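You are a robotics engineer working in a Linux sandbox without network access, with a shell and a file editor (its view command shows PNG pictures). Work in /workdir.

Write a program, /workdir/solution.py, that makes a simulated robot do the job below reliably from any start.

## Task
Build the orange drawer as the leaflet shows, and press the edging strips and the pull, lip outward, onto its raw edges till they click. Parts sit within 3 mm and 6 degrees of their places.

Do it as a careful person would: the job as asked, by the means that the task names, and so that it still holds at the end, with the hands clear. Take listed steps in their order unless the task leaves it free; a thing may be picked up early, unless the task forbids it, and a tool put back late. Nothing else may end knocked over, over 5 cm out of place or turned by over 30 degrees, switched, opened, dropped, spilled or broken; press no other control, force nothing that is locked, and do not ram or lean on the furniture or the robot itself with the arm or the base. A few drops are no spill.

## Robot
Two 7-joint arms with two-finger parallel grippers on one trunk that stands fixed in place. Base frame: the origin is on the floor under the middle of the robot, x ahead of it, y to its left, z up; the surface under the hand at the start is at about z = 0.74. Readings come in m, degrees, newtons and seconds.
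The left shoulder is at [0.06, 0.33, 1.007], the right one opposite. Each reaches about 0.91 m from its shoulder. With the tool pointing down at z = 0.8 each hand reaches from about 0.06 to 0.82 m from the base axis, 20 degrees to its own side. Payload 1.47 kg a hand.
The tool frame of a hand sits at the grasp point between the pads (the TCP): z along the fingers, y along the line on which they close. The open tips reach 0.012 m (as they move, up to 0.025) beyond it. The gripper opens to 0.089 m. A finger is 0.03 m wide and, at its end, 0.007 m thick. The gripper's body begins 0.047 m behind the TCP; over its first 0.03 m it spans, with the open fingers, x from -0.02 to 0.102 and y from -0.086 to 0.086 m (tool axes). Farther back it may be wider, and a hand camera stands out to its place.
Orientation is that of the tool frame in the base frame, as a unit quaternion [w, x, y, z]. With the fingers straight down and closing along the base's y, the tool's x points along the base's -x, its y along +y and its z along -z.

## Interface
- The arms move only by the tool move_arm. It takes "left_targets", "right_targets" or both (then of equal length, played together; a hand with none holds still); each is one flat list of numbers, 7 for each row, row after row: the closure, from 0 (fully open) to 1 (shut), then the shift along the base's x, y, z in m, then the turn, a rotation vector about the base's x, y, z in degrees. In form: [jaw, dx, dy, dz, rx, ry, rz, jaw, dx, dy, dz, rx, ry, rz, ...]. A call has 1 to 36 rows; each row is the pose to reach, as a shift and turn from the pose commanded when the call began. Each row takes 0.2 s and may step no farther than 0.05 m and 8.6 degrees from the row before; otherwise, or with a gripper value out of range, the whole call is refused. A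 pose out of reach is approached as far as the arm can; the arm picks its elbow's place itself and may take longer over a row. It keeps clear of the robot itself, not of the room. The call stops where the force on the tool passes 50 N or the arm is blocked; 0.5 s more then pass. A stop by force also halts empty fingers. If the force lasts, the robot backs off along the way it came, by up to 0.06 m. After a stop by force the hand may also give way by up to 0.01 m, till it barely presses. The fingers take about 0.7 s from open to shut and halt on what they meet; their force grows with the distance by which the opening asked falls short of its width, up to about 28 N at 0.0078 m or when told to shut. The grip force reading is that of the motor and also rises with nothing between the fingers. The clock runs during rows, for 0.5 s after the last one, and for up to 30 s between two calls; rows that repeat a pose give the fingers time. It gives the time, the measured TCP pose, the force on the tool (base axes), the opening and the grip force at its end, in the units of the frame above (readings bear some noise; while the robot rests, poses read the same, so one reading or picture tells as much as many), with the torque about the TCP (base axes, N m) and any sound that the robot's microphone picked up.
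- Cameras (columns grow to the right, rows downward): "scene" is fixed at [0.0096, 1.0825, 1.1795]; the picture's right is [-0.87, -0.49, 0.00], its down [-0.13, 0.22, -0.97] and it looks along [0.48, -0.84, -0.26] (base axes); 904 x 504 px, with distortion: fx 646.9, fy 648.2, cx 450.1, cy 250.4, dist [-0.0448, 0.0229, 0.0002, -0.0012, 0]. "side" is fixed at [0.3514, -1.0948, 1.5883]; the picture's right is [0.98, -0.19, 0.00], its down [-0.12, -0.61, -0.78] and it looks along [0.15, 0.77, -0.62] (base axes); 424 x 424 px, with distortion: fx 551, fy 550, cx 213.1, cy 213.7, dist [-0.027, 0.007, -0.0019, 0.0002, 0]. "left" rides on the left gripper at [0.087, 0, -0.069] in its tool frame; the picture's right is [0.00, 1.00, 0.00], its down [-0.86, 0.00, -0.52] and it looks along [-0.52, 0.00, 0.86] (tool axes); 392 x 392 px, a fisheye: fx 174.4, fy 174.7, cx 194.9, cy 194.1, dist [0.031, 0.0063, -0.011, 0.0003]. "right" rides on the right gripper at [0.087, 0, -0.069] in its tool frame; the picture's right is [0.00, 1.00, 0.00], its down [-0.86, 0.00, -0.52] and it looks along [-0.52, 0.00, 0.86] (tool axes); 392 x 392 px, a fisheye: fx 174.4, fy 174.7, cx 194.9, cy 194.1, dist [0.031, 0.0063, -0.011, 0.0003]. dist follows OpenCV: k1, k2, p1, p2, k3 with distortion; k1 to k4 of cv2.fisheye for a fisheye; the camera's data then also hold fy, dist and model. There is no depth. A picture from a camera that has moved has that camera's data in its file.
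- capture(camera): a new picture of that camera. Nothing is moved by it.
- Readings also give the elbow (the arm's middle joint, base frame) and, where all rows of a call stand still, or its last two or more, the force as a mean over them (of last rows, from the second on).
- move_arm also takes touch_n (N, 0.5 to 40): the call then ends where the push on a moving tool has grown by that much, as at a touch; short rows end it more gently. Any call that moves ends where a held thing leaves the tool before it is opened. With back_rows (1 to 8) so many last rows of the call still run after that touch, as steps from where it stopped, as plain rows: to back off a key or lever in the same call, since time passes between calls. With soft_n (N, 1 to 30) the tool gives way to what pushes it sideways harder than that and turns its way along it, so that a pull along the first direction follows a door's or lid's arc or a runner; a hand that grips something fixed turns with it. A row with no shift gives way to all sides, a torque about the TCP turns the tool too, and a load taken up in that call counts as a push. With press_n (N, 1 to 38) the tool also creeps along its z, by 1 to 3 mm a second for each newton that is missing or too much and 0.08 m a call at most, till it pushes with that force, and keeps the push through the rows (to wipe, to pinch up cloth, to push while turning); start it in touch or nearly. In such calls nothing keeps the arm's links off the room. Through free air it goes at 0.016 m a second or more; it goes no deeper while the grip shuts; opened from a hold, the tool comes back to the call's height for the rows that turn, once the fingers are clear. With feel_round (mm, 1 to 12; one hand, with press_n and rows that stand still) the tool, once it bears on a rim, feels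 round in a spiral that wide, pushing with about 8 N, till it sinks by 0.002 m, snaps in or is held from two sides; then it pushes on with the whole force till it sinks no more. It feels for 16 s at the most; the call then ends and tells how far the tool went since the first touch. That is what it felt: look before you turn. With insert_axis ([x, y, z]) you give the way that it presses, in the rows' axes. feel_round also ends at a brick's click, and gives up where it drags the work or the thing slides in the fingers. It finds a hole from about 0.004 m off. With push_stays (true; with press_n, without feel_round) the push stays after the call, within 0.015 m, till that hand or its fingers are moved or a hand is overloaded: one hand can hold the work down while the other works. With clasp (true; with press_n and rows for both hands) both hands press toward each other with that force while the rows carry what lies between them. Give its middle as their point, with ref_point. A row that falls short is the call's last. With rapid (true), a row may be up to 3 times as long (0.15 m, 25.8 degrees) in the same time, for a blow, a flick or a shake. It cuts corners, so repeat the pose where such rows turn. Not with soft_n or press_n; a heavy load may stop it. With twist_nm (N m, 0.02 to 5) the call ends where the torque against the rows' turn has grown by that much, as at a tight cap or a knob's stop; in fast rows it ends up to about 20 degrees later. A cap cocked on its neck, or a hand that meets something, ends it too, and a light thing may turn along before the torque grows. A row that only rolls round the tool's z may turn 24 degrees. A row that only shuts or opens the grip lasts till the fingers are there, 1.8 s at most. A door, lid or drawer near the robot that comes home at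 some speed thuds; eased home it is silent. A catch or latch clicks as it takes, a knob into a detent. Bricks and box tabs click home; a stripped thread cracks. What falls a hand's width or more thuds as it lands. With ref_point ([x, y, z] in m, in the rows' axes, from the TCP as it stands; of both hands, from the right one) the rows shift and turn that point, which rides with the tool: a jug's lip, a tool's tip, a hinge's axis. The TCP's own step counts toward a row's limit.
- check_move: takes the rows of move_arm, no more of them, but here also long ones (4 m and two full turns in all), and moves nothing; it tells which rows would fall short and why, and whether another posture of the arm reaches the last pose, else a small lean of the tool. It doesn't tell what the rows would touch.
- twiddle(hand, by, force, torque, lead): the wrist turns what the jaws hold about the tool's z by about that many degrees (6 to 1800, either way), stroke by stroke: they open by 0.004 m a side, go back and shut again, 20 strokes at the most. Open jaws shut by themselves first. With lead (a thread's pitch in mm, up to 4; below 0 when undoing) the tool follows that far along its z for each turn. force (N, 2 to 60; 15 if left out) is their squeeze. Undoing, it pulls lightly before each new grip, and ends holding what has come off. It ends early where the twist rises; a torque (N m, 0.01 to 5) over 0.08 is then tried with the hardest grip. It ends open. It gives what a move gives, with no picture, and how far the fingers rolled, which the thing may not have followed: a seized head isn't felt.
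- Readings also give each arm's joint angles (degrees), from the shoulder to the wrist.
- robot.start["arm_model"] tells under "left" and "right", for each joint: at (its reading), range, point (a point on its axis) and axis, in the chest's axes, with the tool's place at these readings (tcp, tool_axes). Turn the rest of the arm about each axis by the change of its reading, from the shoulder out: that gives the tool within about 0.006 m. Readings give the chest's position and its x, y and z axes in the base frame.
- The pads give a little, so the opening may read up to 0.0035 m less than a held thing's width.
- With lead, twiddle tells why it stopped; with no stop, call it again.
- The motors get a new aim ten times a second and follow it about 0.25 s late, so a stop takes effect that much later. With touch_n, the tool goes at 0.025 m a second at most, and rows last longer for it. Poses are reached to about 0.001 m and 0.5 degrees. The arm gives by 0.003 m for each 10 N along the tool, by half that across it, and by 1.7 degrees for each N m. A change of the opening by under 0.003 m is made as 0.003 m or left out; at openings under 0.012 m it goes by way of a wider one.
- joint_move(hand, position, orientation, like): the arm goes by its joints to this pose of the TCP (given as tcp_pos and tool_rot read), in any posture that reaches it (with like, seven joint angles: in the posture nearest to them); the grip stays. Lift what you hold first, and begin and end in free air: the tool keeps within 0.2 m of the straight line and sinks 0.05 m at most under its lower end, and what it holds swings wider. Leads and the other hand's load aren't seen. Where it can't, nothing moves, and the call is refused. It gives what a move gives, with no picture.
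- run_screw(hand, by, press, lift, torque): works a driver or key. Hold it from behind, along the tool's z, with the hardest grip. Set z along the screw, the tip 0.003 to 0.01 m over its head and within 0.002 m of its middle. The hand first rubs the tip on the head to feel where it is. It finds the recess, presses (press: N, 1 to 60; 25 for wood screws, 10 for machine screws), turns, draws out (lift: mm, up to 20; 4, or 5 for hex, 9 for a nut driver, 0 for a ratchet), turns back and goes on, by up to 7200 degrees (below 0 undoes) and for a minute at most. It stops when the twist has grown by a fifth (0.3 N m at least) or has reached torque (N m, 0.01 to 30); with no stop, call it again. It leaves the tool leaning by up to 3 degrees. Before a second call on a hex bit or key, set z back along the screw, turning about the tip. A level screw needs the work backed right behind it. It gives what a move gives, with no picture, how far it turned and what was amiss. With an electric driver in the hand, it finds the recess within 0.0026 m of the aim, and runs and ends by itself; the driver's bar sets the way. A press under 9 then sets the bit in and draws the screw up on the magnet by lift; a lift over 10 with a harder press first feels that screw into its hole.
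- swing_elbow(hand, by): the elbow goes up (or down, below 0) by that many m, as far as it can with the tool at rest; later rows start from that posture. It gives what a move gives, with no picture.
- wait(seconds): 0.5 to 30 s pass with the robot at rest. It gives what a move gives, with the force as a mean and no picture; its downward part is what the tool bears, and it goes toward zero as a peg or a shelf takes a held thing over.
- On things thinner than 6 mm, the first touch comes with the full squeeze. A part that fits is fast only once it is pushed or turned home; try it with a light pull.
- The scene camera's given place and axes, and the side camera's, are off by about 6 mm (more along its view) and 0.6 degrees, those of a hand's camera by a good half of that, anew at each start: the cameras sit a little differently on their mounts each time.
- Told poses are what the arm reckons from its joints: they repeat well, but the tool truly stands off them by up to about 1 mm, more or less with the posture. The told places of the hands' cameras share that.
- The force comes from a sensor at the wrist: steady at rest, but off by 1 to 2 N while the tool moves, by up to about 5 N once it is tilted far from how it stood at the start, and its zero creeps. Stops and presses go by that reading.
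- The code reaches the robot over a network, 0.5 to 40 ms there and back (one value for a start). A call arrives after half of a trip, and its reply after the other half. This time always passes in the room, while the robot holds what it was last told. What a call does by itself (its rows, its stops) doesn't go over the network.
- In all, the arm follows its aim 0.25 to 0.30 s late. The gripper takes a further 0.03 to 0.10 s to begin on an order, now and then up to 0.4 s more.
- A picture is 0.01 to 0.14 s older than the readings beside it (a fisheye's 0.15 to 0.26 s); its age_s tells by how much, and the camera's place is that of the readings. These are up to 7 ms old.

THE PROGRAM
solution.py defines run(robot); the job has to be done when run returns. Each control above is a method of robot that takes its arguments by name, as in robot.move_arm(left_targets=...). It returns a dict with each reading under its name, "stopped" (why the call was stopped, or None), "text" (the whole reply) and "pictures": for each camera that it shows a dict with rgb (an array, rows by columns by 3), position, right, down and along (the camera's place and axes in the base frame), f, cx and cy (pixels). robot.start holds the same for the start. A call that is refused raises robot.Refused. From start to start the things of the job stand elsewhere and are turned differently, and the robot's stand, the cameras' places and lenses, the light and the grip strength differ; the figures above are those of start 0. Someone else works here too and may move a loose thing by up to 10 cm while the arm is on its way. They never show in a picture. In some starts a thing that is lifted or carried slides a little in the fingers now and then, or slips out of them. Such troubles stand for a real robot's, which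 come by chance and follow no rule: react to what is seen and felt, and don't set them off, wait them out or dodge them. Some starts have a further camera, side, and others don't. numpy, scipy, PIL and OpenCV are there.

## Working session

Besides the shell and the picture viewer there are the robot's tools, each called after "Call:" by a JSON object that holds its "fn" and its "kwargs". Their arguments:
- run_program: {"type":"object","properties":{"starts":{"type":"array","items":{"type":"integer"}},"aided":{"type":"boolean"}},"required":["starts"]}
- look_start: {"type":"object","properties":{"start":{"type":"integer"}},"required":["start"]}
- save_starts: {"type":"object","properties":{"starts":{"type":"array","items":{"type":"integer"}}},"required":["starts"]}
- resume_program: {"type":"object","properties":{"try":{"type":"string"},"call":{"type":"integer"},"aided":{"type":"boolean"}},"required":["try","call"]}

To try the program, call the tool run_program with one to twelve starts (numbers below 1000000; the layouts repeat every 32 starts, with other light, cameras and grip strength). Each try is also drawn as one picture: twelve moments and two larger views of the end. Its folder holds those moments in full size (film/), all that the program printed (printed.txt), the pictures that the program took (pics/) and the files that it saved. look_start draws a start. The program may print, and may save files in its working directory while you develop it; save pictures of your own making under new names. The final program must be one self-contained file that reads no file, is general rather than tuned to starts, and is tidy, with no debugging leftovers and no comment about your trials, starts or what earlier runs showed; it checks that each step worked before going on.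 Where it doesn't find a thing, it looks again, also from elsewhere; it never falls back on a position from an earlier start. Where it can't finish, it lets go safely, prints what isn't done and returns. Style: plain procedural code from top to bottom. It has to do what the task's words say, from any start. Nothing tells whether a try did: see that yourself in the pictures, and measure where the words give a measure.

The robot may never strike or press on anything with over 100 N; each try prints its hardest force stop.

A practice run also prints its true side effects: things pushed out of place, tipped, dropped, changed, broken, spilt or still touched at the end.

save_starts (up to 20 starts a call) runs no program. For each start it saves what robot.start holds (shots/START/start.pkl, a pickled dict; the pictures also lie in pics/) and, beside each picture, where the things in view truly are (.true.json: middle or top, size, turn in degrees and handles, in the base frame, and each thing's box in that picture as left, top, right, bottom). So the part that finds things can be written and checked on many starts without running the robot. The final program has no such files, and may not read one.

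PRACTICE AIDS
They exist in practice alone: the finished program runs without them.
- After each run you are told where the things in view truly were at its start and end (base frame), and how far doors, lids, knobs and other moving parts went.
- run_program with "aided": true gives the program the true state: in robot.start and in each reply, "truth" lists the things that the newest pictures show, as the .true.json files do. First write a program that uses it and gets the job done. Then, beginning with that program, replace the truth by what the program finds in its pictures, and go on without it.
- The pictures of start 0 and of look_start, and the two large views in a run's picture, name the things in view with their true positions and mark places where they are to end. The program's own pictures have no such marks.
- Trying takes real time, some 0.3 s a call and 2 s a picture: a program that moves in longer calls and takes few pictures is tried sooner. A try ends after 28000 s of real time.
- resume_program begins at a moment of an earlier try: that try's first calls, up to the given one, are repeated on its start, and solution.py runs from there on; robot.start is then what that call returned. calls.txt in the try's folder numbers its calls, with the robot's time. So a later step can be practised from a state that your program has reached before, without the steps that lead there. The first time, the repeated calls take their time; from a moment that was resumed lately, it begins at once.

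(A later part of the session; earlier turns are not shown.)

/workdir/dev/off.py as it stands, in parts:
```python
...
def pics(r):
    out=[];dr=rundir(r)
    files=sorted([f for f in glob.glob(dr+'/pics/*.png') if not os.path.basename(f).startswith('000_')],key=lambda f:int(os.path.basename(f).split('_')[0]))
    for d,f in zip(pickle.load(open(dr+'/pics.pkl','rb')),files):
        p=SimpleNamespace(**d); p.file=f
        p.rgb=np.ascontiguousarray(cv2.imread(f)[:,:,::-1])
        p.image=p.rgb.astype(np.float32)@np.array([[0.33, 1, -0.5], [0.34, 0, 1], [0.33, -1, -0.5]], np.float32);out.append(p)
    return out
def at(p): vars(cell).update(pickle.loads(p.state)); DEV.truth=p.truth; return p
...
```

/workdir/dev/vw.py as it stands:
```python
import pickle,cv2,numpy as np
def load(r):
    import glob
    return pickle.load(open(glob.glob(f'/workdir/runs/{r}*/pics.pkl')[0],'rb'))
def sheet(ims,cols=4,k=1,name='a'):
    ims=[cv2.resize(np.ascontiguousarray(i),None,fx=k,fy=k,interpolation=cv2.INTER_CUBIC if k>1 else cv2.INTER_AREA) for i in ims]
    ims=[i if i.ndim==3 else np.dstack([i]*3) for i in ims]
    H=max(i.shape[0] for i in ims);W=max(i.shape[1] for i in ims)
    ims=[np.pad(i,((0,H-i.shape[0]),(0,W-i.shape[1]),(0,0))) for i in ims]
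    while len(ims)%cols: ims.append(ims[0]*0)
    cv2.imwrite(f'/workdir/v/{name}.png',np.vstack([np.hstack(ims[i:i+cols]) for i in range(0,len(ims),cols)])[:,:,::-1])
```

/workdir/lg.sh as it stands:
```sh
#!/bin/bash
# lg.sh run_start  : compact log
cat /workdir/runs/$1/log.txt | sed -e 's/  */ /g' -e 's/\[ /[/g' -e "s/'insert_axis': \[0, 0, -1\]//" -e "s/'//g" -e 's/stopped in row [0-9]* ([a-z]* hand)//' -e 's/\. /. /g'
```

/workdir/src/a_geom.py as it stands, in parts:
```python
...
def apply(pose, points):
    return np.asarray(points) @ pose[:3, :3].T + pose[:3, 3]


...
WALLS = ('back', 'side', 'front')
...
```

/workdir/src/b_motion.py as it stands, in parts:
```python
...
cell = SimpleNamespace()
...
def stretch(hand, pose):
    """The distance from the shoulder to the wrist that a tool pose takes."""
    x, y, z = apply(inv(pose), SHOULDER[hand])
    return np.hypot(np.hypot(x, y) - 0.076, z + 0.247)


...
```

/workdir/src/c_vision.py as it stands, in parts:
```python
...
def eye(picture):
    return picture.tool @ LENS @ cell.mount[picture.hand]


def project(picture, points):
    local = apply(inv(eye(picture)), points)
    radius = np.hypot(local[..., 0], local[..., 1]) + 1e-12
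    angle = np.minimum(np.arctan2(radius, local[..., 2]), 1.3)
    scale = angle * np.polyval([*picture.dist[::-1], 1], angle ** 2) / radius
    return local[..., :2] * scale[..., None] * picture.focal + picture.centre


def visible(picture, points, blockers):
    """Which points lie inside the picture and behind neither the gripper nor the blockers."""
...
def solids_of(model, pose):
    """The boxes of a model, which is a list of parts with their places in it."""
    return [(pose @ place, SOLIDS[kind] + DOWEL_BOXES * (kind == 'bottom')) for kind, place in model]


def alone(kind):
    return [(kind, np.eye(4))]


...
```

Call:
{"fn": "run_program", "kwargs": {"starts": [0,4,5,6,7,8,12,13,17,23,25,28], "aided": true}}

```text
start 0: the program ran to its end; ended at 123 s after 84 calls; force stops 0; side effects: none; picture: runs/009_start0/film.png
truly, at the start (base frame, m): drawer bottom middle [0.646, -0.079, 0.753], turned 9.0 degrees; orange drawer front middle [0.793, 0.227, 0.769], turned -87.0 degrees; long drawer back middle [0.735, 0.193, 0.765], turned -91.0 degrees; slotted drawer side middle [0.493, 0.071, 0.765], turned -5.0 degrees; slotted drawer side middle [0.515, 0.265, 0.771], turned -90.0 degrees; long divider middle [0.699, -0.315, 0.765], turned -90.0 degrees; long divider middle [0.738, -0.315, 0.765], turned -90.0 degrees; short divider middle [0.582, -0.315, 0.765], turned -90.0 degrees; short divider middle [0.621, -0.315, 0.765], turned -90.0 degrees; short divider middle [0.66, -0.315, 0.765], turned -90.0 degrees; short edging strip middle [0.437, -0.383, 0.746], turned 114.0 degrees; short edging strip middle [0.504, -0.315, 0.761], turned -90.0 degrees; long edging strip middle [0.543, -0.315, 0.761], turned -90.0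 degrees; edge pull strip middle [0.459, 0.265, 0.761], turned -90.0 degrees
truly, at the end (base frame, m): drawer bottom middle [0.646, -0.079, 0.753], turned 9.0 degrees; orange drawer front middle [0.793, 0.227, 0.769], turned -87.0 degrees; long drawer back middle [0.735, 0.193, 0.765], turned -91.0 degrees; slotted drawer side middle [0.493, 0.071, 0.765], turned -5.0 degrees; slotted drawer side middle [0.515, 0.265, 0.771], turned -90.0 degrees; long divider middle [0.699, -0.315, 0.765], turned -90.0 degrees; long divider middle [0.738, -0.315, 0.765], turned -90.0 degrees; short divider middle [0.582, -0.315, 0.765], turned -90.0 degrees; short divider middle [0.621, -0.315, 0.765], turned -90.0 degrees; short divider middle [0.66, -0.315, 0.765], turned -90.0 degrees; short edging strip middle [0.437, -0.383, 0.746], turned 114.0 degrees; short edging strip middle [0.504, -0.315, 0.761], turned -90.0 degrees; long edging strip middle [0.543, -0.315, 0.761], turned -90.0 degrees; edge pull strip middle [0.459, 0.265, 0.761], turned -90.0 degrees

start 4: the program ran to its end; ended at 127 s after 85 calls; force stops 0; side effects: none; picture: runs/009_start4/film.png
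truly, at the start (base frame, m): drawer bottom middle [0.533, -0.101, 0.753], turned -99.0 degrees; orange drawer front middle [0.63, 0.215, 0.775], turned -90.0 degrees; long drawer back middle [0.575, 0.215, 0.771], turned -90.0 degrees; slotted drawer side middle [0.375, 0.308, 0.765], turned -101.0 degrees; slotted drawer side middle [0.681, -0.024, 0.765], turned 97.0 degrees; long divider middle [0.649, -0.365, 0.765], turned -90.0 degrees; long divider middle [0.688, -0.365, 0.765], turned -90.0 degrees; short divider middle [0.532, -0.365, 0.765], turned -90.0 degrees; short divider middle [0.571, -0.365, 0.765], turned -90.0 degrees; short divider middle [0.61, -0.365, 0.765], turned -90.0 degrees; short edging strip middle [0.415, -0.365, 0.761], turned -90.0 degrees; short edging strip middle [0.365, -0.331, 0.747], turned 103.0 degrees; long edging strip middle [0.493, -0.365, 0.761], turned -90.0 degrees; edge pull strip middle [0.375, 0.073, 0.746], turned -90.0 degrees
truly, at the end (base frame, m): drawer bottom middle [0.533, -0.101, 0.753], turned -99.0 degrees; orange drawer front middle [0.63, 0.215, 0.775], turned -90.0 degrees; long drawer back middle [0.575, 0.215, 0.771], turned -90.0 degrees; slotted drawer side middle [0.375, 0.308, 0.765], turned -101.0 degrees; slotted drawer side middle [0.681, -0.024, 0.765], turned 97.0 degrees; long divider middle [0.649, -0.365, 0.765], turned -90.0 degrees; long divider middle [0.688, -0.365, 0.765], turned -90.0 degrees; short divider middle [0.532, -0.365, 0.765], turned -90.0 degrees; short divider middle [0.571, -0.365, 0.765], turned -90.0 degrees; short divider middle [0.61, -0.365, 0.765], turned -90.0 degrees; short edging strip middle [0.415, -0.365, 0.761], turned -90.0 degrees; short edging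 strip middle [0.365, -0.331, 0.747], turned 103.0 degrees; long edging strip middle [0.493, -0.365, 0.761], turned -90.0 degrees; edge pull strip middle [0.375, 0.073, 0.746], turned -90.0 degrees

start 5: the program ran to its end; ended at 122 s after 84 calls; force stops 0; side effects: none; picture: runs/009_start5/film.png
truly, at the start (base frame, m): drawer bottom middle [0.649, 0.074, 0.753], turned -44.0 degrees; orange drawer front middle [0.68, 0.365, 0.775], turned -90.0 degrees; long drawer back middle [0.625, 0.365, 0.771], turned -90.0 degrees; slotted drawer side middle [0.57, 0.365, 0.771], turned -90.0 degrees; slotted drawer side middle [0.878, 0.364, 0.765], turned 103.0 degrees; long divider middle [0.699, -0.215, 0.765], turned -90.0 degrees; long divider middle [0.738, -0.215, 0.765], turned -90.0 degrees; short divider middle [0.582, -0.215, 0.765], turned -90.0 degrees; short divider middle [0.621, -0.215, 0.765], turned -90.0 degrees; short divider middle [0.66, -0.215, 0.765], turned -90.0 degrees; short edging strip middle [0.437, -0.016, 0.747], turned 59.0 degrees; short edging strip middle [0.471, -0.217, 0.753], turned -177.0 degrees; long edging strip middle [0.787, -0.252, 0.747], turned -90.0 degrees; edge pull strip middle [0.52, 0.436, 0.759], turned 90.0 degrees
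truly, at the end (base frame, m): drawer bottom middle [0.649, 0.074, 0.753], turned -44.0 degrees; orange drawer front middle [0.68, 0.365, 0.775], turned -90.0 degrees; long drawer back middle [0.625, 0.365, 0.771], turned -90.0 degrees; slotted drawer side middle [0.57, 0.365, 0.771], turned -90.0 degrees; slotted drawer side middle [0.878, 0.364, 0.765], turned 103.0 degrees; long divider middle [0.699, -0.215, 0.765], turned -90.0 degrees; long divider middle [0.738, -0.215, 0.765], turned -90.0 degrees; short divider middle [0.582, -0.215, 0.765], turned -90.0 degrees; short divider middle [0.621, -0.215, 0.765], turned -90.0 degrees; short divider middle [0.66, -0.215, 0.765], turned -90.0 degrees; short edging strip middle [0.437, -0.016, 0.747], turned 59.0 degrees; short edging strip middle [0.471, -0.217, 0.753], turned -177.0 degrees; long edging strip middle [0.787, -0.252, 0.747], turned -90.0 degrees; edge pull strip middle [0.52, 0.436, 0.759], turned 90.0 degrees

start 6: the program ran to its end; ended at 125 s after 84 calls; force stops 0; side effects: none; picture: runs/009_start6/film.png
truly, at the start (base frame, m): drawer bottom middle [0.603, -0.051, 0.753], turned 169.0 degrees; orange drawer front middle [0.63, 0.315, 0.775], turned -90.0 degrees; long drawer back middle [0.48, 0.195, 0.765], turned 3.0 degrees; slotted drawer side middle [0.776, 0.263, 0.765], turned 40.0 degrees; slotted drawer side middle [0.465, 0.315, 0.771], turned -90.0 degrees; long divider middle [0.649, -0.265, 0.765], turned -90.0 degrees; long divider middle [0.688, -0.265, 0.765], turned -90.0 degrees; short divider middle [0.532, -0.265, 0.765], turned -90.0 degrees; short divider middle [0.571, -0.265, 0.765], turned -90.0 degrees; short divider middle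 [0.61, -0.265, 0.765], turned -90.0 degrees; short edging strip middle [0.42, -0.08, 0.747], turned -112.0 degrees; short edging strip middle [0.454, -0.265, 0.761], turned -90.0 degrees; long edging strip middle [0.363, -0.331, 0.747], turned 98.0 degrees; edge pull strip middle [0.512, 0.384, 0.76], turned -89.0 degrees
truly, at the end (base frame, m): drawer bottom middle [0.603, -0.051, 0.753], turned 169.0 degrees; orange drawer front middle [0.63, 0.315, 0.775], turned -90.0 degrees; long drawer back middle [0.48, 0.195, 0.765], turned 3.0 degrees; slotted drawer side middle [0.776, 0.263, 0.765], turned 40.0 degrees; slotted drawer side middle [0.465, 0.315, 0.771], turned -90.0 degrees; long divider middle [0.649, -0.265, 0.765], turned -90.0 degrees; long divider middle [0.688, -0.265, 0.765], turned -90.0 degrees; short divider middle [0.532, -0.265, 0.765], turned -90.0 degrees; short divider middle [0.571, -0.265, 0.765], turned -90.0 degrees; short divider middle [0.61, -0.265, 0.765], turned -90.0 degrees; short edging strip middle [0.42, -0.08, 0.747], turned -112.0 degrees; short edging strip middle [0.454, -0.265, 0.761], turned -90.0 degrees; long edging strip middle [0.363, -0.331, 0.747], turned 98.0 degrees; edge pull strip middle [0.512, 0.384, 0.76], turned -89.0 degrees

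start 7: the program ran to its end; ended at 141 s after 94 calls; force stops 0; side effects: none; picture: runs/009_start7/film.png
truly, at the start (base frame, m): drawer bottom middle [0.498, 0.011, 0.753], turned -6.0 degrees; orange drawer front middle [0.681, 0.242, 0.769], turned -82.0 degrees; long drawer back middle [0.525, 0.265, 0.771], turned -90.0 degrees; slotted drawer side middle [0.47, 0.265, 0.771], turned -90.0 degrees; slotted drawer side middle [0.415, 0.265, 0.771], turned -90.0 degrees; long divider middle [0.599, -0.315, 0.765], turned -90.0 degrees; long divider middle [0.638, -0.315, 0.765], turned -90.0 degrees; short divider middle [0.482, -0.315, 0.765], turned -90.0 degrees; short divider middle [0.521, -0.315, 0.765], turned -90.0 degrees; short divider middle [0.56, -0.315, 0.765], turned -90.0 degrees; short edging strip middle [0.322, -0.349, 0.748], turned -95.0 degrees; short edging strip middle [0.404, -0.315, 0.761], turned -90.0 degrees; long edging strip middle [0.443, -0.315, 0.761], turned -90.0 degrees; edge pull strip middle [0.333, 0.261, 0.752], turned 98.0 degrees; leaflet middle [0.817, -0.118, 0.873], turned -84.0 degrees
truly, at the end (base frame, m): drawer bottom middle [0.498, 0.011, 0.753], turned -6.0 degrees; orange drawer front middle [0.681, 0.242, 0.769], turned -82.0 degrees; long drawer back middle [0.525, 0.265, 0.771], turned -90.0 degrees; slotted drawer side middle [0.47, 0.265, 0.771], turned -90.0 degrees; slotted drawer side middle [0.415, 0.265, 0.771], turned -90.0 degrees; long divider middle [0.599, -0.315, 0.765], turned -90.0 degrees; long divider middle [0.638, -0.315, 0.765], turned -90.0 degrees; short divider middle [0.482, -0.315, 0.765], turned -90.0 degrees; short divider middle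 [0.521, -0.315, 0.765], turned -90.0 degrees; short divider middle [0.56, -0.315, 0.765], turned -90.0 degrees; short edging strip middle [0.322, -0.349, 0.748], turned -95.0 degrees; short edging strip middle [0.404, -0.315, 0.761], turned -90.0 degrees; long edging strip middle [0.443, -0.315, 0.761], turned -90.0 degrees; edge pull strip middle [0.333, 0.261, 0.752], turned 98.0 degrees

start 8: the program ran to its end; ended at 142 s after 92 calls; force stops 0; side effects: none; picture: runs/009_start8/film.png
truly, at the start (base frame, m): drawer bottom middle [0.562, 0.057, 0.753], turned 169.0 degrees; orange drawer front middle [0.775, 0.313, 0.773], turned 2.0 degrees; long drawer back middle [0.625, 0.315, 0.771], turned -90.0 degrees; slotted drawer side middle [0.756, 0.169, 0.765], turned -90.0 degrees; slotted drawer side middle [0.515, 0.315, 0.771], turned -90.0 degrees; long divider middle [0.699, -0.265, 0.765], turned -90.0 degrees; long divider middle [0.738, -0.265, 0.765], turned -90.0 degrees; short divider middle [0.582, -0.265, 0.765], turned -90.0 degrees; short divider middle [0.621, -0.265, 0.765], turned -90.0 degrees; short divider middle [0.66, -0.265, 0.765], turned -90.0 degrees; short edging strip middle [0.453, -0.366, 0.748], turned 118.0 degrees; short edging strip middle [0.534, -0.084, 0.747], turned 5.0 degrees; long edging strip middle [0.543, -0.265, 0.761], turned -90.0 degrees; edge pull strip middle [0.459, 0.315, 0.761], turned -90.0 degrees
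truly, at the end (base frame, m): drawer bottom middle [0.562, 0.057, 0.753], turned 169.0 degrees; orange drawer front middle [0.775, 0.313, 0.773], turned 2.0 degrees; long drawer back middle [0.625, 0.315, 0.771], turned -90.0 degrees; slotted drawer side middle [0.756, 0.169, 0.765], turned -90.0 degrees; slotted drawer side middle [0.515, 0.315, 0.771], turned -90.0 degrees; long divider middle [0.699, -0.265, 0.765], turned -90.0 degrees; long divider middle [0.738, -0.265, 0.765], turned -90.0 degrees; short divider middle [0.582, -0.265, 0.765], turned -90.0 degrees; short divider middle [0.621, -0.265, 0.765], turned -90.0 degrees; short divider middle [0.66, -0.265, 0.765], turned -90.0 degrees; short edging strip middle [0.453, -0.366, 0.748], turned 118.0 degrees; short edging strip middle [0.534, -0.084, 0.747], turned 5.0 degrees; long edging strip middle [0.543, -0.265, 0.761], turned -90.0 degrees; edge pull strip middle [0.459, 0.315, 0.761], turned -90.0 degrees

start 12: the program ran to its end; ended at 120 s after 83 calls; force stops 0; side effects: none; picture: runs/009_start12/film.png
truly, at the start (base frame, m): drawer bottom middle [0.56, 0.07, 0.753], turned -90.0 degrees; orange drawer front middle [0.709, 0.241, 0.769], turned -100.0 degrees; long drawer back middle [0.575, 0.365, 0.771], turned -90.0 degrees; slotted drawer side middle [0.52, 0.365, 0.771], turned -90.0 degrees; slotted drawer side middle [0.494, 0.215, 0.765], turned 2.0 degrees; long divider middle [0.649, -0.215, 0.765], turned -90.0 degrees; long divider middle [0.688, -0.215, 0.765], turned -90.0 degrees; short divider middle [0.532, -0.215, 0.765], turned -90.0 degrees; short divider middle [0.571, -0.215, 0.765], turned -90.0 degrees; short divider middle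 [0.61, -0.215, 0.765], turned -90.0 degrees; short edging strip middle [0.415, -0.215, 0.761], turned -90.0 degrees; short edging strip middle [0.454, -0.215, 0.761], turned -90.0 degrees; long edging strip middle [0.527, -0.082, 0.747], turned -166.0 degrees; edge pull strip middle [0.365, 0.353, 0.75], turned -96.0 degrees
truly, at the end (base frame, m): drawer bottom middle [0.56, 0.07, 0.753], turned -90.0 degrees; orange drawer front middle [0.709, 0.241, 0.769], turned -100.0 degrees; long drawer back middle [0.575, 0.365, 0.771], turned -90.0 degrees; slotted drawer side middle [0.52, 0.365, 0.771], turned -90.0 degrees; slotted drawer side middle [0.494, 0.215, 0.765], turned 2.0 degrees; long divider middle [0.649, -0.215, 0.765], turned -90.0 degrees; long divider middle [0.688, -0.215, 0.765], turned -90.0 degrees; short divider middle [0.532, -0.215, 0.765], turned -90.0 degrees; short divider middle [0.571, -0.215, 0.765], turned -90.0 degrees; short divider middle [0.61, -0.215, 0.765], turned -90.0 degrees; short edging strip middle [0.415, -0.215, 0.761], turned -90.0 degrees; short edging strip middle [0.454, -0.215, 0.761], turned -90.0 degrees; long edging strip middle [0.527, -0.082, 0.747], turned -166.0 degrees; edge pull strip middle [0.365, 0.353, 0.75], turned -96.0 degrees

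start 13: the program ran to its end; ended at 123 s after 83 calls; force stops 0; side effects: none; picture: runs/009_start13/film.png
truly, at the start (base frame, m): drawer bottom middle [0.482, 0.12, 0.753], turned -167.0 degrees; orange drawer front middle [0.718, 0.404, 0.773], turned -147.0 degrees; long drawer back middle [0.575, 0.365, 0.771], turned -90.0 degrees; slotted drawer side middle [0.52, 0.365, 0.771], turned -90.0 degrees; slotted drawer side middle [0.465, 0.365, 0.771], turned -90.0 degrees; long divider middle [0.649, -0.215, 0.765], turned -90.0 degrees; long divider middle [0.688, -0.215, 0.765], turned -90.0 degrees; short divider middle [0.532, -0.215, 0.765], turned -90.0 degrees; short divider middle [0.571, -0.215, 0.765], turned -90.0 degrees; short divider middle [0.61, -0.215, 0.765], turned -90.0 degrees; short edging strip middle [0.341, -0.215, 0.747], turned 67.0 degrees; short edging strip middle [0.415, -0.067, 0.747], turned 9.0 degrees; long edging strip middle [0.493, -0.215, 0.761], turned -90.0 degrees; edge pull strip middle [0.409, 0.365, 0.761], turned -90.0 degrees
truly, at the end (base frame, m): drawer bottom middle [0.482, 0.12, 0.753], turned -167.0 degrees; orange drawer front middle [0.718, 0.404, 0.773], turned -147.0 degrees; long drawer back middle [0.575, 0.365, 0.771], turned -90.0 degrees; slotted drawer side middle [0.52, 0.365, 0.771], turned -90.0 degrees; slotted drawer side middle [0.465, 0.365, 0.771], turned -90.0 degrees; long divider middle [0.649, -0.215, 0.765], turned -90.0 degrees; long divider middle [0.688, -0.215, 0.765], turned -90.0 degrees; short divider middle [0.532, -0.215, 0.765], turned -90.0 degrees; short divider middle [0.571, -0.215, 0.765], turned -90.0 degrees; short divider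 middle [0.61, -0.215, 0.765], turned -90.0 degrees; short edging strip middle [0.341, -0.215, 0.747], turned 67.0 degrees; short edging strip middle [0.415, -0.067, 0.747], turned 9.0 degrees; long edging strip middle [0.493, -0.215, 0.761], turned -90.0 degrees; edge pull strip middle [0.409, 0.365, 0.761], turned -90.0 degrees

start 17: the program ran to its end; ended at 134 s after 92 calls; force stops 0; side effects: none; picture: runs/009_start17/film.png
truly, at the start (base frame, m): drawer bottom middle [0.602, 0.062, 0.753], turned 15.0 degrees; orange drawer front middle [0.719, 0.369, 0.773], turned 1.0 degrees; long drawer back middle [0.576, 0.368, 0.771], turned -90.0 degrees; slotted drawer side middle [0.705, 0.271, 0.765], turned 30.0 degrees; slotted drawer side middle [0.465, 0.365, 0.771], turned -90.0 degrees; long divider middle [0.649, -0.215, 0.765], turned -90.0 degrees; long divider middle [0.688, -0.215, 0.765], turned -90.0 degrees; short divider middle [0.532, -0.215, 0.765], turned -90.0 degrees; short divider middle [0.571, -0.215, 0.765], turned -90.0 degrees; short divider middle [0.61, -0.215, 0.765], turned -90.0 degrees; short edging strip middle [0.383, -0.242, 0.754], turned -108.0 degrees; short edging strip middle [0.394, -0.05, 0.747], turned -49.0 degrees; long edging strip middle [0.493, -0.215, 0.761], turned -90.0 degrees; edge pull strip middle [0.409, 0.365, 0.761], turned -90.0 degrees
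truly, at the end (base frame, m): drawer bottom middle [0.602, 0.062, 0.753], turned 15.0 degrees; orange drawer front middle [0.719, 0.369, 0.773], turned 1.0 degrees; long drawer back middle [0.576, 0.368, 0.771], turned -90.0 degrees; slotted drawer side middle [0.705, 0.271, 0.765], turned 30.0 degrees; slotted drawer side middle [0.465, 0.365, 0.771], turned -90.0 degrees; long divider middle [0.649, -0.215, 0.765], turned -90.0 degrees; long divider middle [0.688, -0.215, 0.765], turned -90.0 degrees; short divider middle [0.532, -0.215, 0.765], turned -90.0 degrees; short divider middle [0.571, -0.215, 0.765], turned -90.0 degrees; short divider middle [0.61, -0.215, 0.765], turned -90.0 degrees; short edging strip middle [0.383, -0.242, 0.754], turned -108.0 degrees; short edging strip middle [0.394, -0.05, 0.747], turned -49.0 degrees; long edging strip middle [0.493, -0.215, 0.761], turned -90.0 degrees; edge pull strip middle [0.409, 0.365, 0.761], turned -90.0 degrees

start 23: the program ran to its end; ended at 138 s after 83 calls; force stops 0; side effects: none; picture: runs/009_start23/film.png
truly, at the start (base frame, m): drawer bottom middle [0.502, 0.11, 0.753], turned 112.0 degrees; orange drawer front middle [0.691, 0.274, 0.769], turned 94.0 degrees; long drawer back middle [0.575, 0.415, 0.771], turned -90.0 degrees; slotted drawer side middle [0.52, 0.415, 0.771], turned -90.0 degrees; slotted drawer side middle [0.675, 0.495, 0.765], turned 15.0 degrees; long divider middle [0.649, -0.165, 0.765], turned -90.0 degrees; long divider middle [0.688, -0.165, 0.765], turned -90.0 degrees; short divider middle [0.532, -0.165, 0.765], turned -90.0 degrees; short divider middle [0.571, -0.165, 0.765], turned -90.0 degrees; short divider middle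 [0.61, -0.165, 0.765], turned -90.0 degrees; short edging strip middle [0.371, -0.109, 0.748], turned -99.0 degrees; short edging strip middle [0.7, 0.02, 0.747], turned -86.0 degrees; long edging strip middle [0.493, -0.165, 0.761], turned -90.0 degrees; edge pull strip middle [0.409, 0.415, 0.761], turned -90.0 degrees
truly, at the end (base frame, m): drawer bottom middle [0.502, 0.11, 0.753], turned 112.0 degrees; orange drawer front middle [0.691, 0.274, 0.769], turned 94.0 degrees; long drawer back middle [0.575, 0.415, 0.771], turned -90.0 degrees; slotted drawer side middle [0.52, 0.415, 0.771], turned -90.0 degrees; slotted drawer side middle [0.675, 0.495, 0.765], turned 15.0 degrees; long divider middle [0.649, -0.165, 0.765], turned -90.0 degrees; long divider middle [0.688, -0.165, 0.765], turned -90.0 degrees; short divider middle [0.532, -0.165, 0.765], turned -90.0 degrees; short divider middle [0.571, -0.165, 0.765], turned -90.0 degrees; short divider middle [0.61, -0.165, 0.765], turned -90.0 degrees; short edging strip middle [0.371, -0.109, 0.748], turned -99.0 degrees; short edging strip middle [0.7, 0.02, 0.747], turned -86.0 degrees; long edging strip middle [0.493, -0.165, 0.761], turned -90.0 degrees; edge pull strip middle [0.409, 0.415, 0.761], turned -90.0 degrees

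start 25: the program ran to its end; ended at 113 s after 78 calls; force stops 0; side effects: none; picture: runs/009_start25/film.png
truly, at the start (base frame, m): drawer bottom middle [0.512, 0.088, 0.753], turned 170.0 degrees; orange drawer front middle [0.622, 0.538, 0.769], turned 7.0 degrees; long drawer back middle [0.561, 0.227, 0.765], turned 175.0 degrees; slotted drawer side middle [0.52, 0.415, 0.771], turned -90.0 degrees; slotted drawer side middle [0.465, 0.415, 0.771], turned -90.0 degrees; long divider middle [0.649, -0.165, 0.765], turned -90.0 degrees; long divider middle [0.688, -0.165, 0.765], turned -90.0 degrees; short divider middle [0.532, -0.165, 0.765], turned -90.0 degrees; short divider middle [0.571, -0.165, 0.765], turned -90.0 degrees; short divider middle [0.61, -0.165, 0.765], turned -90.0 degrees; short edging strip middle [0.415, -0.165, 0.761], turned -90.0 degrees; short edging strip middle [0.454, -0.165, 0.761], turned -90.0 degrees; long edging strip middle [0.493, -0.165, 0.761], turned -90.0 degrees; edge pull strip middle [0.376, 0.327, 0.752], turned 83.0 degrees
truly, at the end (base frame, m): drawer bottom middle [0.512, 0.088, 0.753], turned 170.0 degrees; orange drawer front middle [0.622, 0.538, 0.769], turned 7.0 degrees; long drawer back middle [0.561, 0.227, 0.765], turned 175.0 degrees; slotted drawer side middle [0.52, 0.415, 0.771], turned -90.0 degrees; slotted drawer side middle [0.465, 0.415, 0.771], turned -90.0 degrees; long divider middle [0.649, -0.165, 0.765], turned -90.0 degrees; long divider middle [0.688, -0.165, 0.765], turned -90.0 degrees; short divider middle [0.532, -0.165, 0.765], turned -90.0 degrees; short divider middle [0.571, -0.165, 0.765], turned -90.0 degrees; short divider middle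 [0.61, -0.165, 0.765], turned -90.0 degrees; short edging strip middle [0.415, -0.165, 0.761], turned -90.0 degrees; short edging strip middle [0.454, -0.165, 0.761], turned -90.0 degrees; long edging strip middle [0.493, -0.165, 0.761], turned -90.0 degrees; edge pull strip middle [0.376, 0.327, 0.752], turned 83.0 degrees

start 28: the program ran to its end; ended at 119 s after 83 calls; force stops 0; side effects: none; picture: runs/009_start28/film.png
truly, at the start (base frame, m): drawer bottom middle [0.622, -0.006, 0.753], turned 92.0 degrees; orange drawer front middle [0.767, 0.418, 0.769], turned -27.0 degrees; long drawer back middle [0.779, -0.045, 0.765], turned -69.0 degrees; slotted drawer side middle [0.652, 0.188, 0.765], turned -101.0 degrees; slotted drawer side middle [0.547, 0.171, 0.765], turned -160.0 degrees; long divider middle [0.749, -0.265, 0.765], turned -90.0 degrees; long divider middle [0.788, -0.265, 0.765], turned -90.0 degrees; short divider middle [0.632, -0.265, 0.765], turned -90.0 degrees; short divider middle [0.671, -0.265, 0.765], turned -90.0 degrees; short divider middle [0.71, -0.265, 0.765], turned -90.0 degrees; short edging strip middle [0.464, -0.254, 0.747], turned 96.0 degrees; short edging strip middle [0.554, -0.265, 0.761], turned -90.0 degrees; long edging strip middle [0.593, -0.265, 0.761], turned -90.0 degrees; edge pull strip middle [0.508, 0.414, 0.757], turned -89.0 degrees
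truly, at the end (base frame, m): drawer bottom middle [0.622, -0.006, 0.753], turned 92.0 degrees; orange drawer front middle [0.767, 0.418, 0.769], turned -27.0 degrees; long drawer back middle [0.779, -0.045, 0.765], turned -69.0 degrees; slotted drawer side middle [0.652, 0.188, 0.765], turned -101.0 degrees; slotted drawer side middle [0.547, 0.171, 0.765], turned -160.0 degrees; long divider middle [0.749, -0.265, 0.765], turned -90.0 degrees; long divider middle [0.788, -0.265, 0.765], turned -90.0 degrees; short divider middle [0.632, -0.265, 0.765], turned -90.0 degrees; short divider middle [0.671, -0.265, 0.765], turned -90.0 degrees; short divider middle [0.71, -0.265, 0.765], turned -90.0 degrees; short edging strip middle [0.464, -0.254, 0.747], turned 96.0 degrees; short edging strip middle [0.554, -0.265, 0.761], turned -90.0 degrees; long edging strip middle [0.593, -0.265, 0.761], turned -90.0 degrees; edge pull strip middle [0.508, 0.414, 0.757], turned -89.0 degrees
```

```bash
cd /workdir; for d in runs/009*; do echo $d; ./lg.sh ${d#runs/} | grep -v ' cal ' | cut -c1-250; done
```

```text
runs/009_start0
[21 p8] mount right [-0.64 3.68 2.74 -0.34 0.08 -0.66] [646.84 -79.3 756. 0. 0. 9.65]
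[46 p20] mount left [0.27 0.43 -3.71 0.17 -0.04 -0.36] [645.33 -79.33 756. 0. 0. 9.28]
[84 p38] real time 157.12 cpu 1.25
runs/009_start12
[20 p8] mount right [0.51 0.89 -0.31 0.04 0.12 -0.24] [559.88 69.63 756. -0. -0. -90.01]
[45 p20] mount left [-1.45 1.03 -3.88 0.09 0.14 -0.09] [559.91 69.4 756. 0. 0. -89.92]
[83 p38] real time 146.97 cpu 1.37
runs/009_start13
[20 p8] mount right [-2.29 1.59 -0.56 0.15 -0.14 -0.5 ] [482.22 119.69 756. -0. -0. -166.42]
[45 p20] mount left [1.01 1.47 -8.99 -0.03 0.06 -0.04] [482.2 120.02 756. -0. -0. -166.46]
[83 p38] real time 148.84 cpu 1.3
runs/009_start17
[20 p8] mount right [0.52 0.09 3.75 -0.32 0.46 -0.4 ] [602. 61.47 756. 0. 0. 14.27]
[45 p20] mount left [0.59 1.25 -0.89 -0. 0.06 0.28] [601.78 61.62 756. 0. 0. 14.23]
[92 p42] real time 180.39 cpu 1.42
runs/009_start23
[20 p8] mount right [-0.47 2.32 8.27 -0.1 0.05 -0.02] [501.95 110.75 756. 0. 0. 112.01]
[45 p20] mount left [4.32 -0.02 -0.8 -0.27 0.17 -0.27] [502.47 110.87 756. 0. 0. 111.78]
[83 p38] real time 167.08 cpu 1.27
runs/009_start25
[20 p8] mount right [0.37 1.5 1.07 0.03 0.46 -0.14] [512.38 87.97 756. 0. 0. 170.49]
[31 p13] call right {} [291. -251.5 910.4] [0.5, 0.1, 0.0] [0.0, 0.08, -0.01] 88.8 right hand out of reach, approached as far as the arm can: row 4 (row 4: the arm would meet the robots body; short by 0.028 m and 0.0 degrees)
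[31 p13] SHORT right [-129.4, 80.6, 153.4, 179.5, -47.3, 65.9, 56.4] [25.53 -0.53 12.23 0.22 -0.04 0.05]
[34 p13] UNWIND right [20.8, 19.8, 0.2, 72.9, 0.2, 87.3, 21.1] [0.4 0.14 0.2 0.23 -0. 0.23]
[49 p20] mount left [3.32 -0.74 -3.84 -0.13 0.01 0.02] [512.23 87.46 756. 0. 0. 169.63]
[78 p34] real time 146.94 cpu 1.19
runs/009_start28
[20 p8] mount right [-0.84 3.06 -3.49 0.17 0.33 0.03] [622.94 -7.15 756. 0. 0. 91.44]
[45 p20] mount left [-0.88 0.83 -9.09 0.22 -0.11 -0.08] [621.96 -6.68 756. 0. 0. 91.62]
[83 p38] real time 144.59 cpu 1.38
runs/009_start4
[21 p8] mount right [-2.06 0.94 -2.73 0.01 0.31 -0.01] [533.1 -101.15 756. -0. -0. -98.63]
[46 p20] mount left [-1.66 0.31 2.26 0.2 -0.18 0.52] [532.57 -101.32 756. -0. -0. -98.99]
[85 p38] real time 167.31 cpu 1.33
runs/009_start5
[21 p8] mount right [3.05 4.08 -5.91 0.47 -0.01 -0.1 ] [649.64 73.51 756. 0. 0. -43.88]
[46 p20] mount left [0.39 -1.33 6.44 -0.32 0.08 -0.14] [649.41 74.15 756. 0. 0. -43.61]
[84 p38] real time 165.22 cpu 1.26
runs/009_start6
[21 p8] mount right [0.36 1.68 2.56 0.14 0.27 -0.15] [603.34 -51.65 756. 0. 0. 169.34]
[46 p20] mount left [-0.42 2.97 -9.04 0.06 0.37 -0.02] [602.67 -50.74 756. 0. 0. 169.67]
[84 p38] real time 159.95 cpu 1.24
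runs/009_start7
[21 p8] mount right [0.28 -0.44 -3.45 0.07 0.06 -0.12] [498.7 10.1 756. 0. 0. -5.63]
[32 p13] call right {} [324.6 -329.6 911.2] [-0.2, 0.1, 0.2] [-0.03, -0.03, -0.03] 88.8 right hand out of reach, approached as far as the arm can: row 3 (row 3: the arm would meet the robots body; short by 0.037 m and 0.0 degrees)
[32 p13] SHORT right [-162.9, 71.9, 155.1, 179.8, -34.2, 48.4, 21.8] [67.54 -0.3 30.94 0.11 -0.04 0.02]
[35 p13] UNWIND right [0.0, 19.6, 0.1, 73.1, -0.1, 87.2, 0.0] [-0.1 -0.19 0.2 0. 0.11 -0.11]
[36 p13] call right {} [276.6 -330.1 924.4] [-0.3, 0.2, 0.3] [-0.03, -0.03, -0.03] 88.8 right hand out of reach, approached as far as the arm can: row 10 (row 10: the arm would meet the robots body; short by 0.029 m and 2.0 degrees)
[36 p13] SHORT right [-21.9, -94.8, 23.1, 181.1, 32.0, 72.7, -23.3] [29.62 0.2 -1.31 0.09 -2.04 0.14]
[37 p13] call right {} [276.6 -330.1 924.7] [-0.3, 0.0, 0.0] [0.0, -0.05, -0.02] 88.8 right hand out of reach, approached as far as the arm can: row 1 (row 1: the arm would meet the robots body; short by 0.03 m and 2.0 degrees)
[37 p13] SHORT right [-22.0, -94.4, 23.0, 180.9, 32.0, 72.6, -23.4] [29.74 0.2 -1.58 0.09 -2.16 0.14]
[51 p20] mount left [2.31 -0.62 -1.96 0.04 -0.03 0.25] [498.03 10.73 756. 0. 0. -5.7 ]
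[62 p25] call left {} [276.5 350.4 912.1] [-0.1, -0.1, -0.2] [0.02, -0.04, 0.03] 88.8 left hand out of reach, approached as far as the arm can: row 4 (row 4: joint 2, 4 at its end (1 is at the shoulder); short by 0.026 m and 0.0 degrees)
[62 p25] SHORT left [36.5, -115.9, -43.3, 181.3, -57.5, 94.6, 33.7] [24.33 0.33 9.8 -0.2 -0.18 -0.16]
[65 p25] UNWIND left [-6.5, 19.7, 0.4, 73.0, 0.0, 87.2, -6.2] [0.35 0.81 0.4 -0.11 0.11 0.11]
[66 p25] call left {} [272.7 354.2 923.6] [-0.1, 0.0, 0.1] [0.0, -0.01, 0.03] 88.8 left hand out of reach, approached as far as the arm can: row 11 (row 11: the arm would meet the robots body; short by 0.026 m and 2.0 degrees)
[66 p25] SHORT left [-32.7, -96.0, 22.7, 181.0, 35.2, 75.7, -33.9] [25.74 -3.47 -2.23 0.27 -2.04 -0.17]
[67 p25] call left {} [272.8 354.2 922.7] [-0.1, 0.0, 0.1] [0.02, -0.02, 0.03] 88.8 left hand out of reach, approached as far as the arm can: row 1 (row 1: the arm would meet the robots body; short by 0.025 m and 2.0 degrees)
[67 p25] SHORT left [-34.1, -96.7, 24.0, 181.0, 36.9, 76.6, -35.2] [25.45 -3.47 -1.37 0.27 -2.04 -0.17]
[94 p38] real time 158.17 cpu 1.3
runs/009_start8
[20 p8] mount right [-2.33 -0.36 -3.18 0.15 0.27 0.03] [562. 56.38 756. 0. 0. 168.9 ]
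[45 p20] mount left [-0.62 0.01 3.86 0.18 -0.1 0.02] [561.72 56.36 756. 0. 0. 169.12]
[92 p42] real time 177.61 cpu 1.37
```

```bash
cd /workdir/dev; python3 - <<'E'
from off import *
P=pics('009_start7'); print([round(stretch(p.hand,p.tool),3) for p in P])
P=pics('009_start25'); print([round(stretch(p.hand,p.tool),3) for p in P])
P=pics('009_start5')
sheet([p.rgb for p in P[9:15]+P[21:]],6,.8,'a')
E
```

```text
[np.float64(0.309), np.float64(0.429), np.float64(0.417), np.float64(0.515), np.float64(0.479), np.float64(0.375), np.float64(0.319), np.float64(0.477), np.float64(0.507), np.float64(0.183), np.float64(0.259), np.float64(0.376), np.float64(0.33), np.float64(0.191), np.float64(0.126), np.float64(0.497), np.float64(0.463), np.float64(0.362), np.float64(0.306), np.float64(0.467), np.float64(0.502), np.float64(0.166), np.float64(0.246), np.float64(0.367), np.float64(0.33), np.float64(0.19), np.float64(0.124), np.float64(0.217), np.float64(0.23), np.float64(0.236), np.float64(0.22), np.float64(0.326), np.float64(0.338), np.float64(0.325), np.float64(0.314), np.float64(0.213), np.float64(0.226), np.float64(0.215), np.float64(0.205)]
[np.float64(0.309), np.float64(0.43), np.float64(0.418), np.float64(0.572), np.float64(0.538), np.float64(0.435), np.float64(0.379), np.float64(0.536), np.float64(0.565), np.float64(0.248), np.float64(0.318), np.float64(0.427), np.float64(0.351), np.float64(0.213), np.float64(0.115), np.float64(0.468), np.float64(0.432), np.float64(0.332), np.float64(0.276), np.float64(0.436), np.float64(0.472), np.float64(0.123), np.float64(0.221), np.float64(0.356), np.float64(0.354), np.float64(0.219), np.float64(0.121), np.float64(0.255), np.float64(0.27), np.float64(0.257), np.float64(0.245), np.float64(0.363), np.float64(0.379), np.float64(0.372), np.float64(0.354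)]
```

View /workdir/v/a.png

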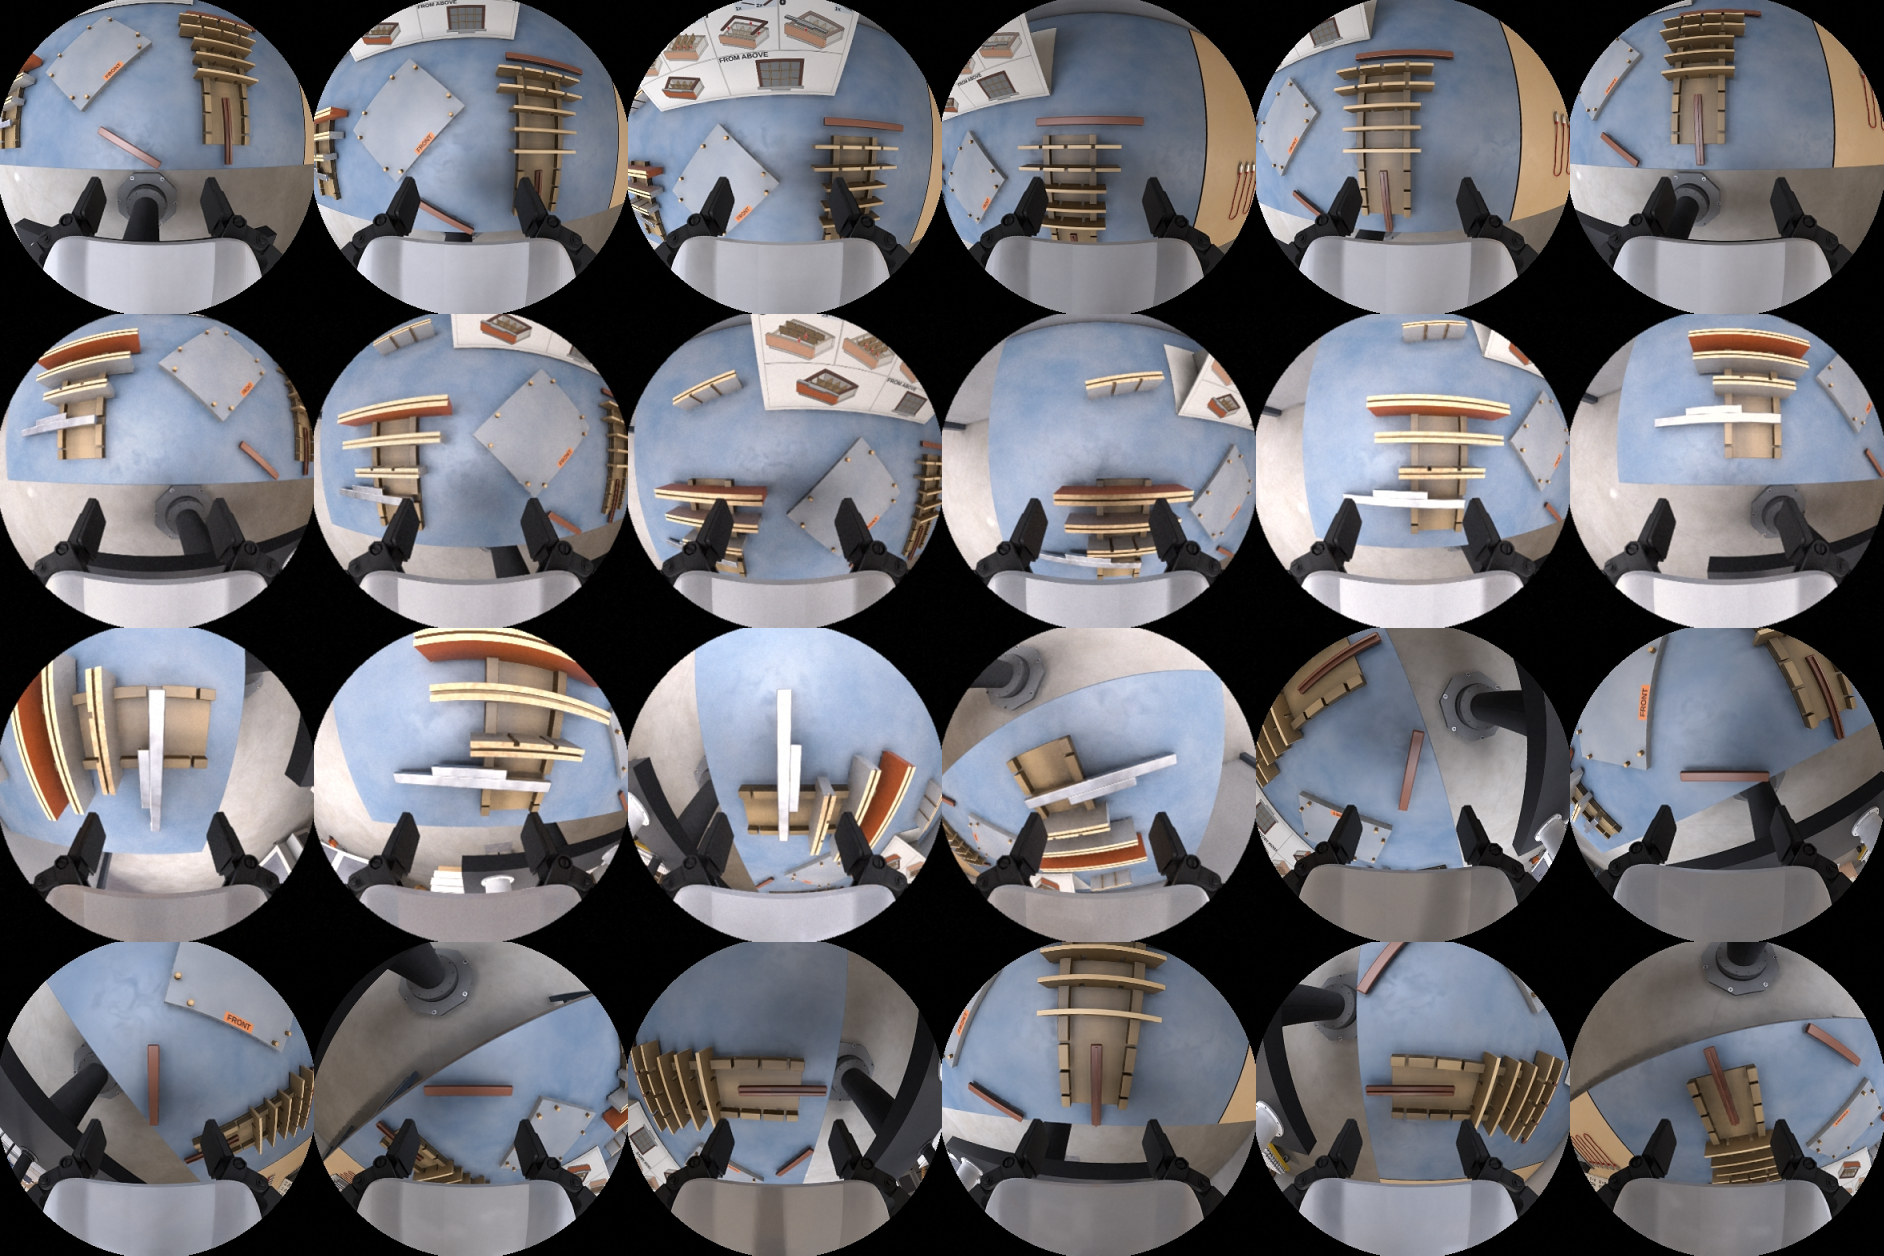

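```bash
cd /workdir/dev; cat >> off.py <<'E'
def data(r):
    "pictures of a dataset run by stage, with final mounts"
    P=pics(r); st=[pickle.loads(p.state)['stage'] for p in P]
    at(P[-1]); T=pickle.loads(P[0].state)['loose']
    return P,st,T
E
python3 - <<'E'
from off import *
def colours(picture, points):
    pixels = project(picture, points).astype(np.float32)
    return cv2.remap(picture.image, pixels.reshape(1, -1, 2), None, cv2.INTER_LINEAR).reshape(*pixels.shape[:-1], 3)
C={}
for d in sorted(glob.glob('../runs/009*')):
    P,st,T=data(d.split('/')[-1]); V=[p for p,s in zip(P,st) if s=='survey']
    bl=[b for q in T for b in solids_of(alone(q.kind),q.pose)]
    items=[(q.kind.split()[-1] if q.kind not in WALLS else 'walltop',apply(q.pose,[(x,.005*(q.kind in WALLS),0) for x in (-.06,-.035,.01,.035,.06)])) for q in T if q.tilt<1]
    items+=[('face '+('front' if q.kind=='front' else 'white'),apply(q.pose,[(x,s*.0091,-.015) for x in (-.06,.0,.06) for s in(-1,1)])) for q in T if q.tilt<1 and q.kind in WALLS]
    items+=[('bottom',apply(cell.drawer,[(0,0,0),(.05,.05,0),(-.05,.05,0)])),('label',apply(cell.drawer,[(x,-.078,0) for x in (-.02,0,.02)])),('table',apply(cell.drawer,[(.12,0,-.016),(-.12,0,-.016),(0,.1,-.016),(0,-.1,-.016)]))]
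    q=[q for q in T if q.kind=='long divider'][0]
    items+=[('rackfloor',apply(q.pose,[(0,y,-.038) for y in (.02,-.02,-.06,-.1,-.14)])),('rail',apply(q.pose,[(x,y,-.023) for y in (.02,-.02,-.06,-.1,-.14) for x in (-.04,.04)]))]
    for k,pts in items:
        for p in V:
            v=visible(p,pts,bl)&(np.linalg.norm(pts-eye(p)[:3,3],axis=1)<.36)
            C.setdefault(k,[]).extend(colours(p,pts)[v])
for k,c in C.items():
    c=np.array(c);q=[2,10,50,90,98]
    print(f'{k:12s}',len(c),'Y',np.percentile(c[:,0],q).round(),'warm',np.percentile(c[:,1]/(c[:,0]+10),q),'green',np.percentile(c[:,2]/(c[:,0]+10),q))
P,st,T=data('009_start5');V=[p for p,s in zip(P,st) if s=='survey']
xs=np.arange(.3,1,.002);ys=np.arange(-.45,.65,.002)
ims=[]
for h in (.756,.770,.784,.796):
    G=np.stack(np.broadcast_arrays(xs[::-1,None],ys[None,::-1],h),-1);S=0;W=1e-6
    for p in V:
        w=visible(p,G,[])*(.25/np.linalg.norm(G-eye(p)[:3,3],axis=-1))**4
        S=S+w[...,None]*cv2.remap(p.rgb,project(p,G).astype(np.float32),None,cv2.INTER_LINEAR);W=W+w
    ims.append((S/W[...,None]).astype(np.uint8))
sheet(ims,2,1.5,'a')
E
```

```text
walltop      963 Y [139. 166. 203. 232. 242.] warm [0.13 0.19 0.3  0.38 0.44] green [-0.01  0.    0.03  0.06  0.07]
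divider      1360 Y [116. 132. 162. 190. 205.] warm [0.26 0.3  0.37 0.45 0.48] green [-0.01  0.    0.02  0.04  0.04]
strip        606 Y [ 66.  78.  99. 145. 185.] warm [0.15 0.26 0.55 0.71 0.76] green [-0.18 -0.17 -0.13 -0.08 -0.05]
pull         106 Y [158. 197. 235. 254. 255.] warm [-0.06 -0.04 -0.02  0.02  0.03] green [-0.03 -0.02 -0.01  0.01  0.02]
face front   95 Y [ 63.  71.  89. 116. 124.] warm [0.49 0.61 0.92 1.12 1.21] green [-0.25 -0.24 -0.22 -0.18 -0.16]
face white   510 Y [ 71.  90. 132. 164. 181.] warm [-0.14 -0.06  0.07  0.22  0.35] green [-0.06 -0.04 -0.01  0.01  0.03]
bottom       155 Y [126. 137. 163. 195. 213.] warm [-0.11 -0.09 -0.05  0.04  0.06] green [-0.04 -0.03 -0.01  0.    0.01]
label        168 Y [ 92. 108. 137. 171. 180.] warm [0.54 0.62 0.78 0.95 1.08] green [-0.21 -0.19 -0.14 -0.09 -0.07]
table        178 Y [ 96. 105. 134. 169. 189.] warm [-0.29 -0.25 -0.18 -0.07 -0.  ] green [-0.05 -0.04 -0.02 -0.    0.  ]
rackfloor    157 Y [ 66.  79.  97. 125. 140.] warm [0.16 0.19 0.32 0.45 0.53] green [-0.04 -0.03 -0.    0.02  0.03]
rail         453 Y [ 51.  67.  90. 116. 136.] warm [0.16 0.22 0.34 0.48 0.56] green [-0.03 -0.02  0.    0.02  0.04]
```

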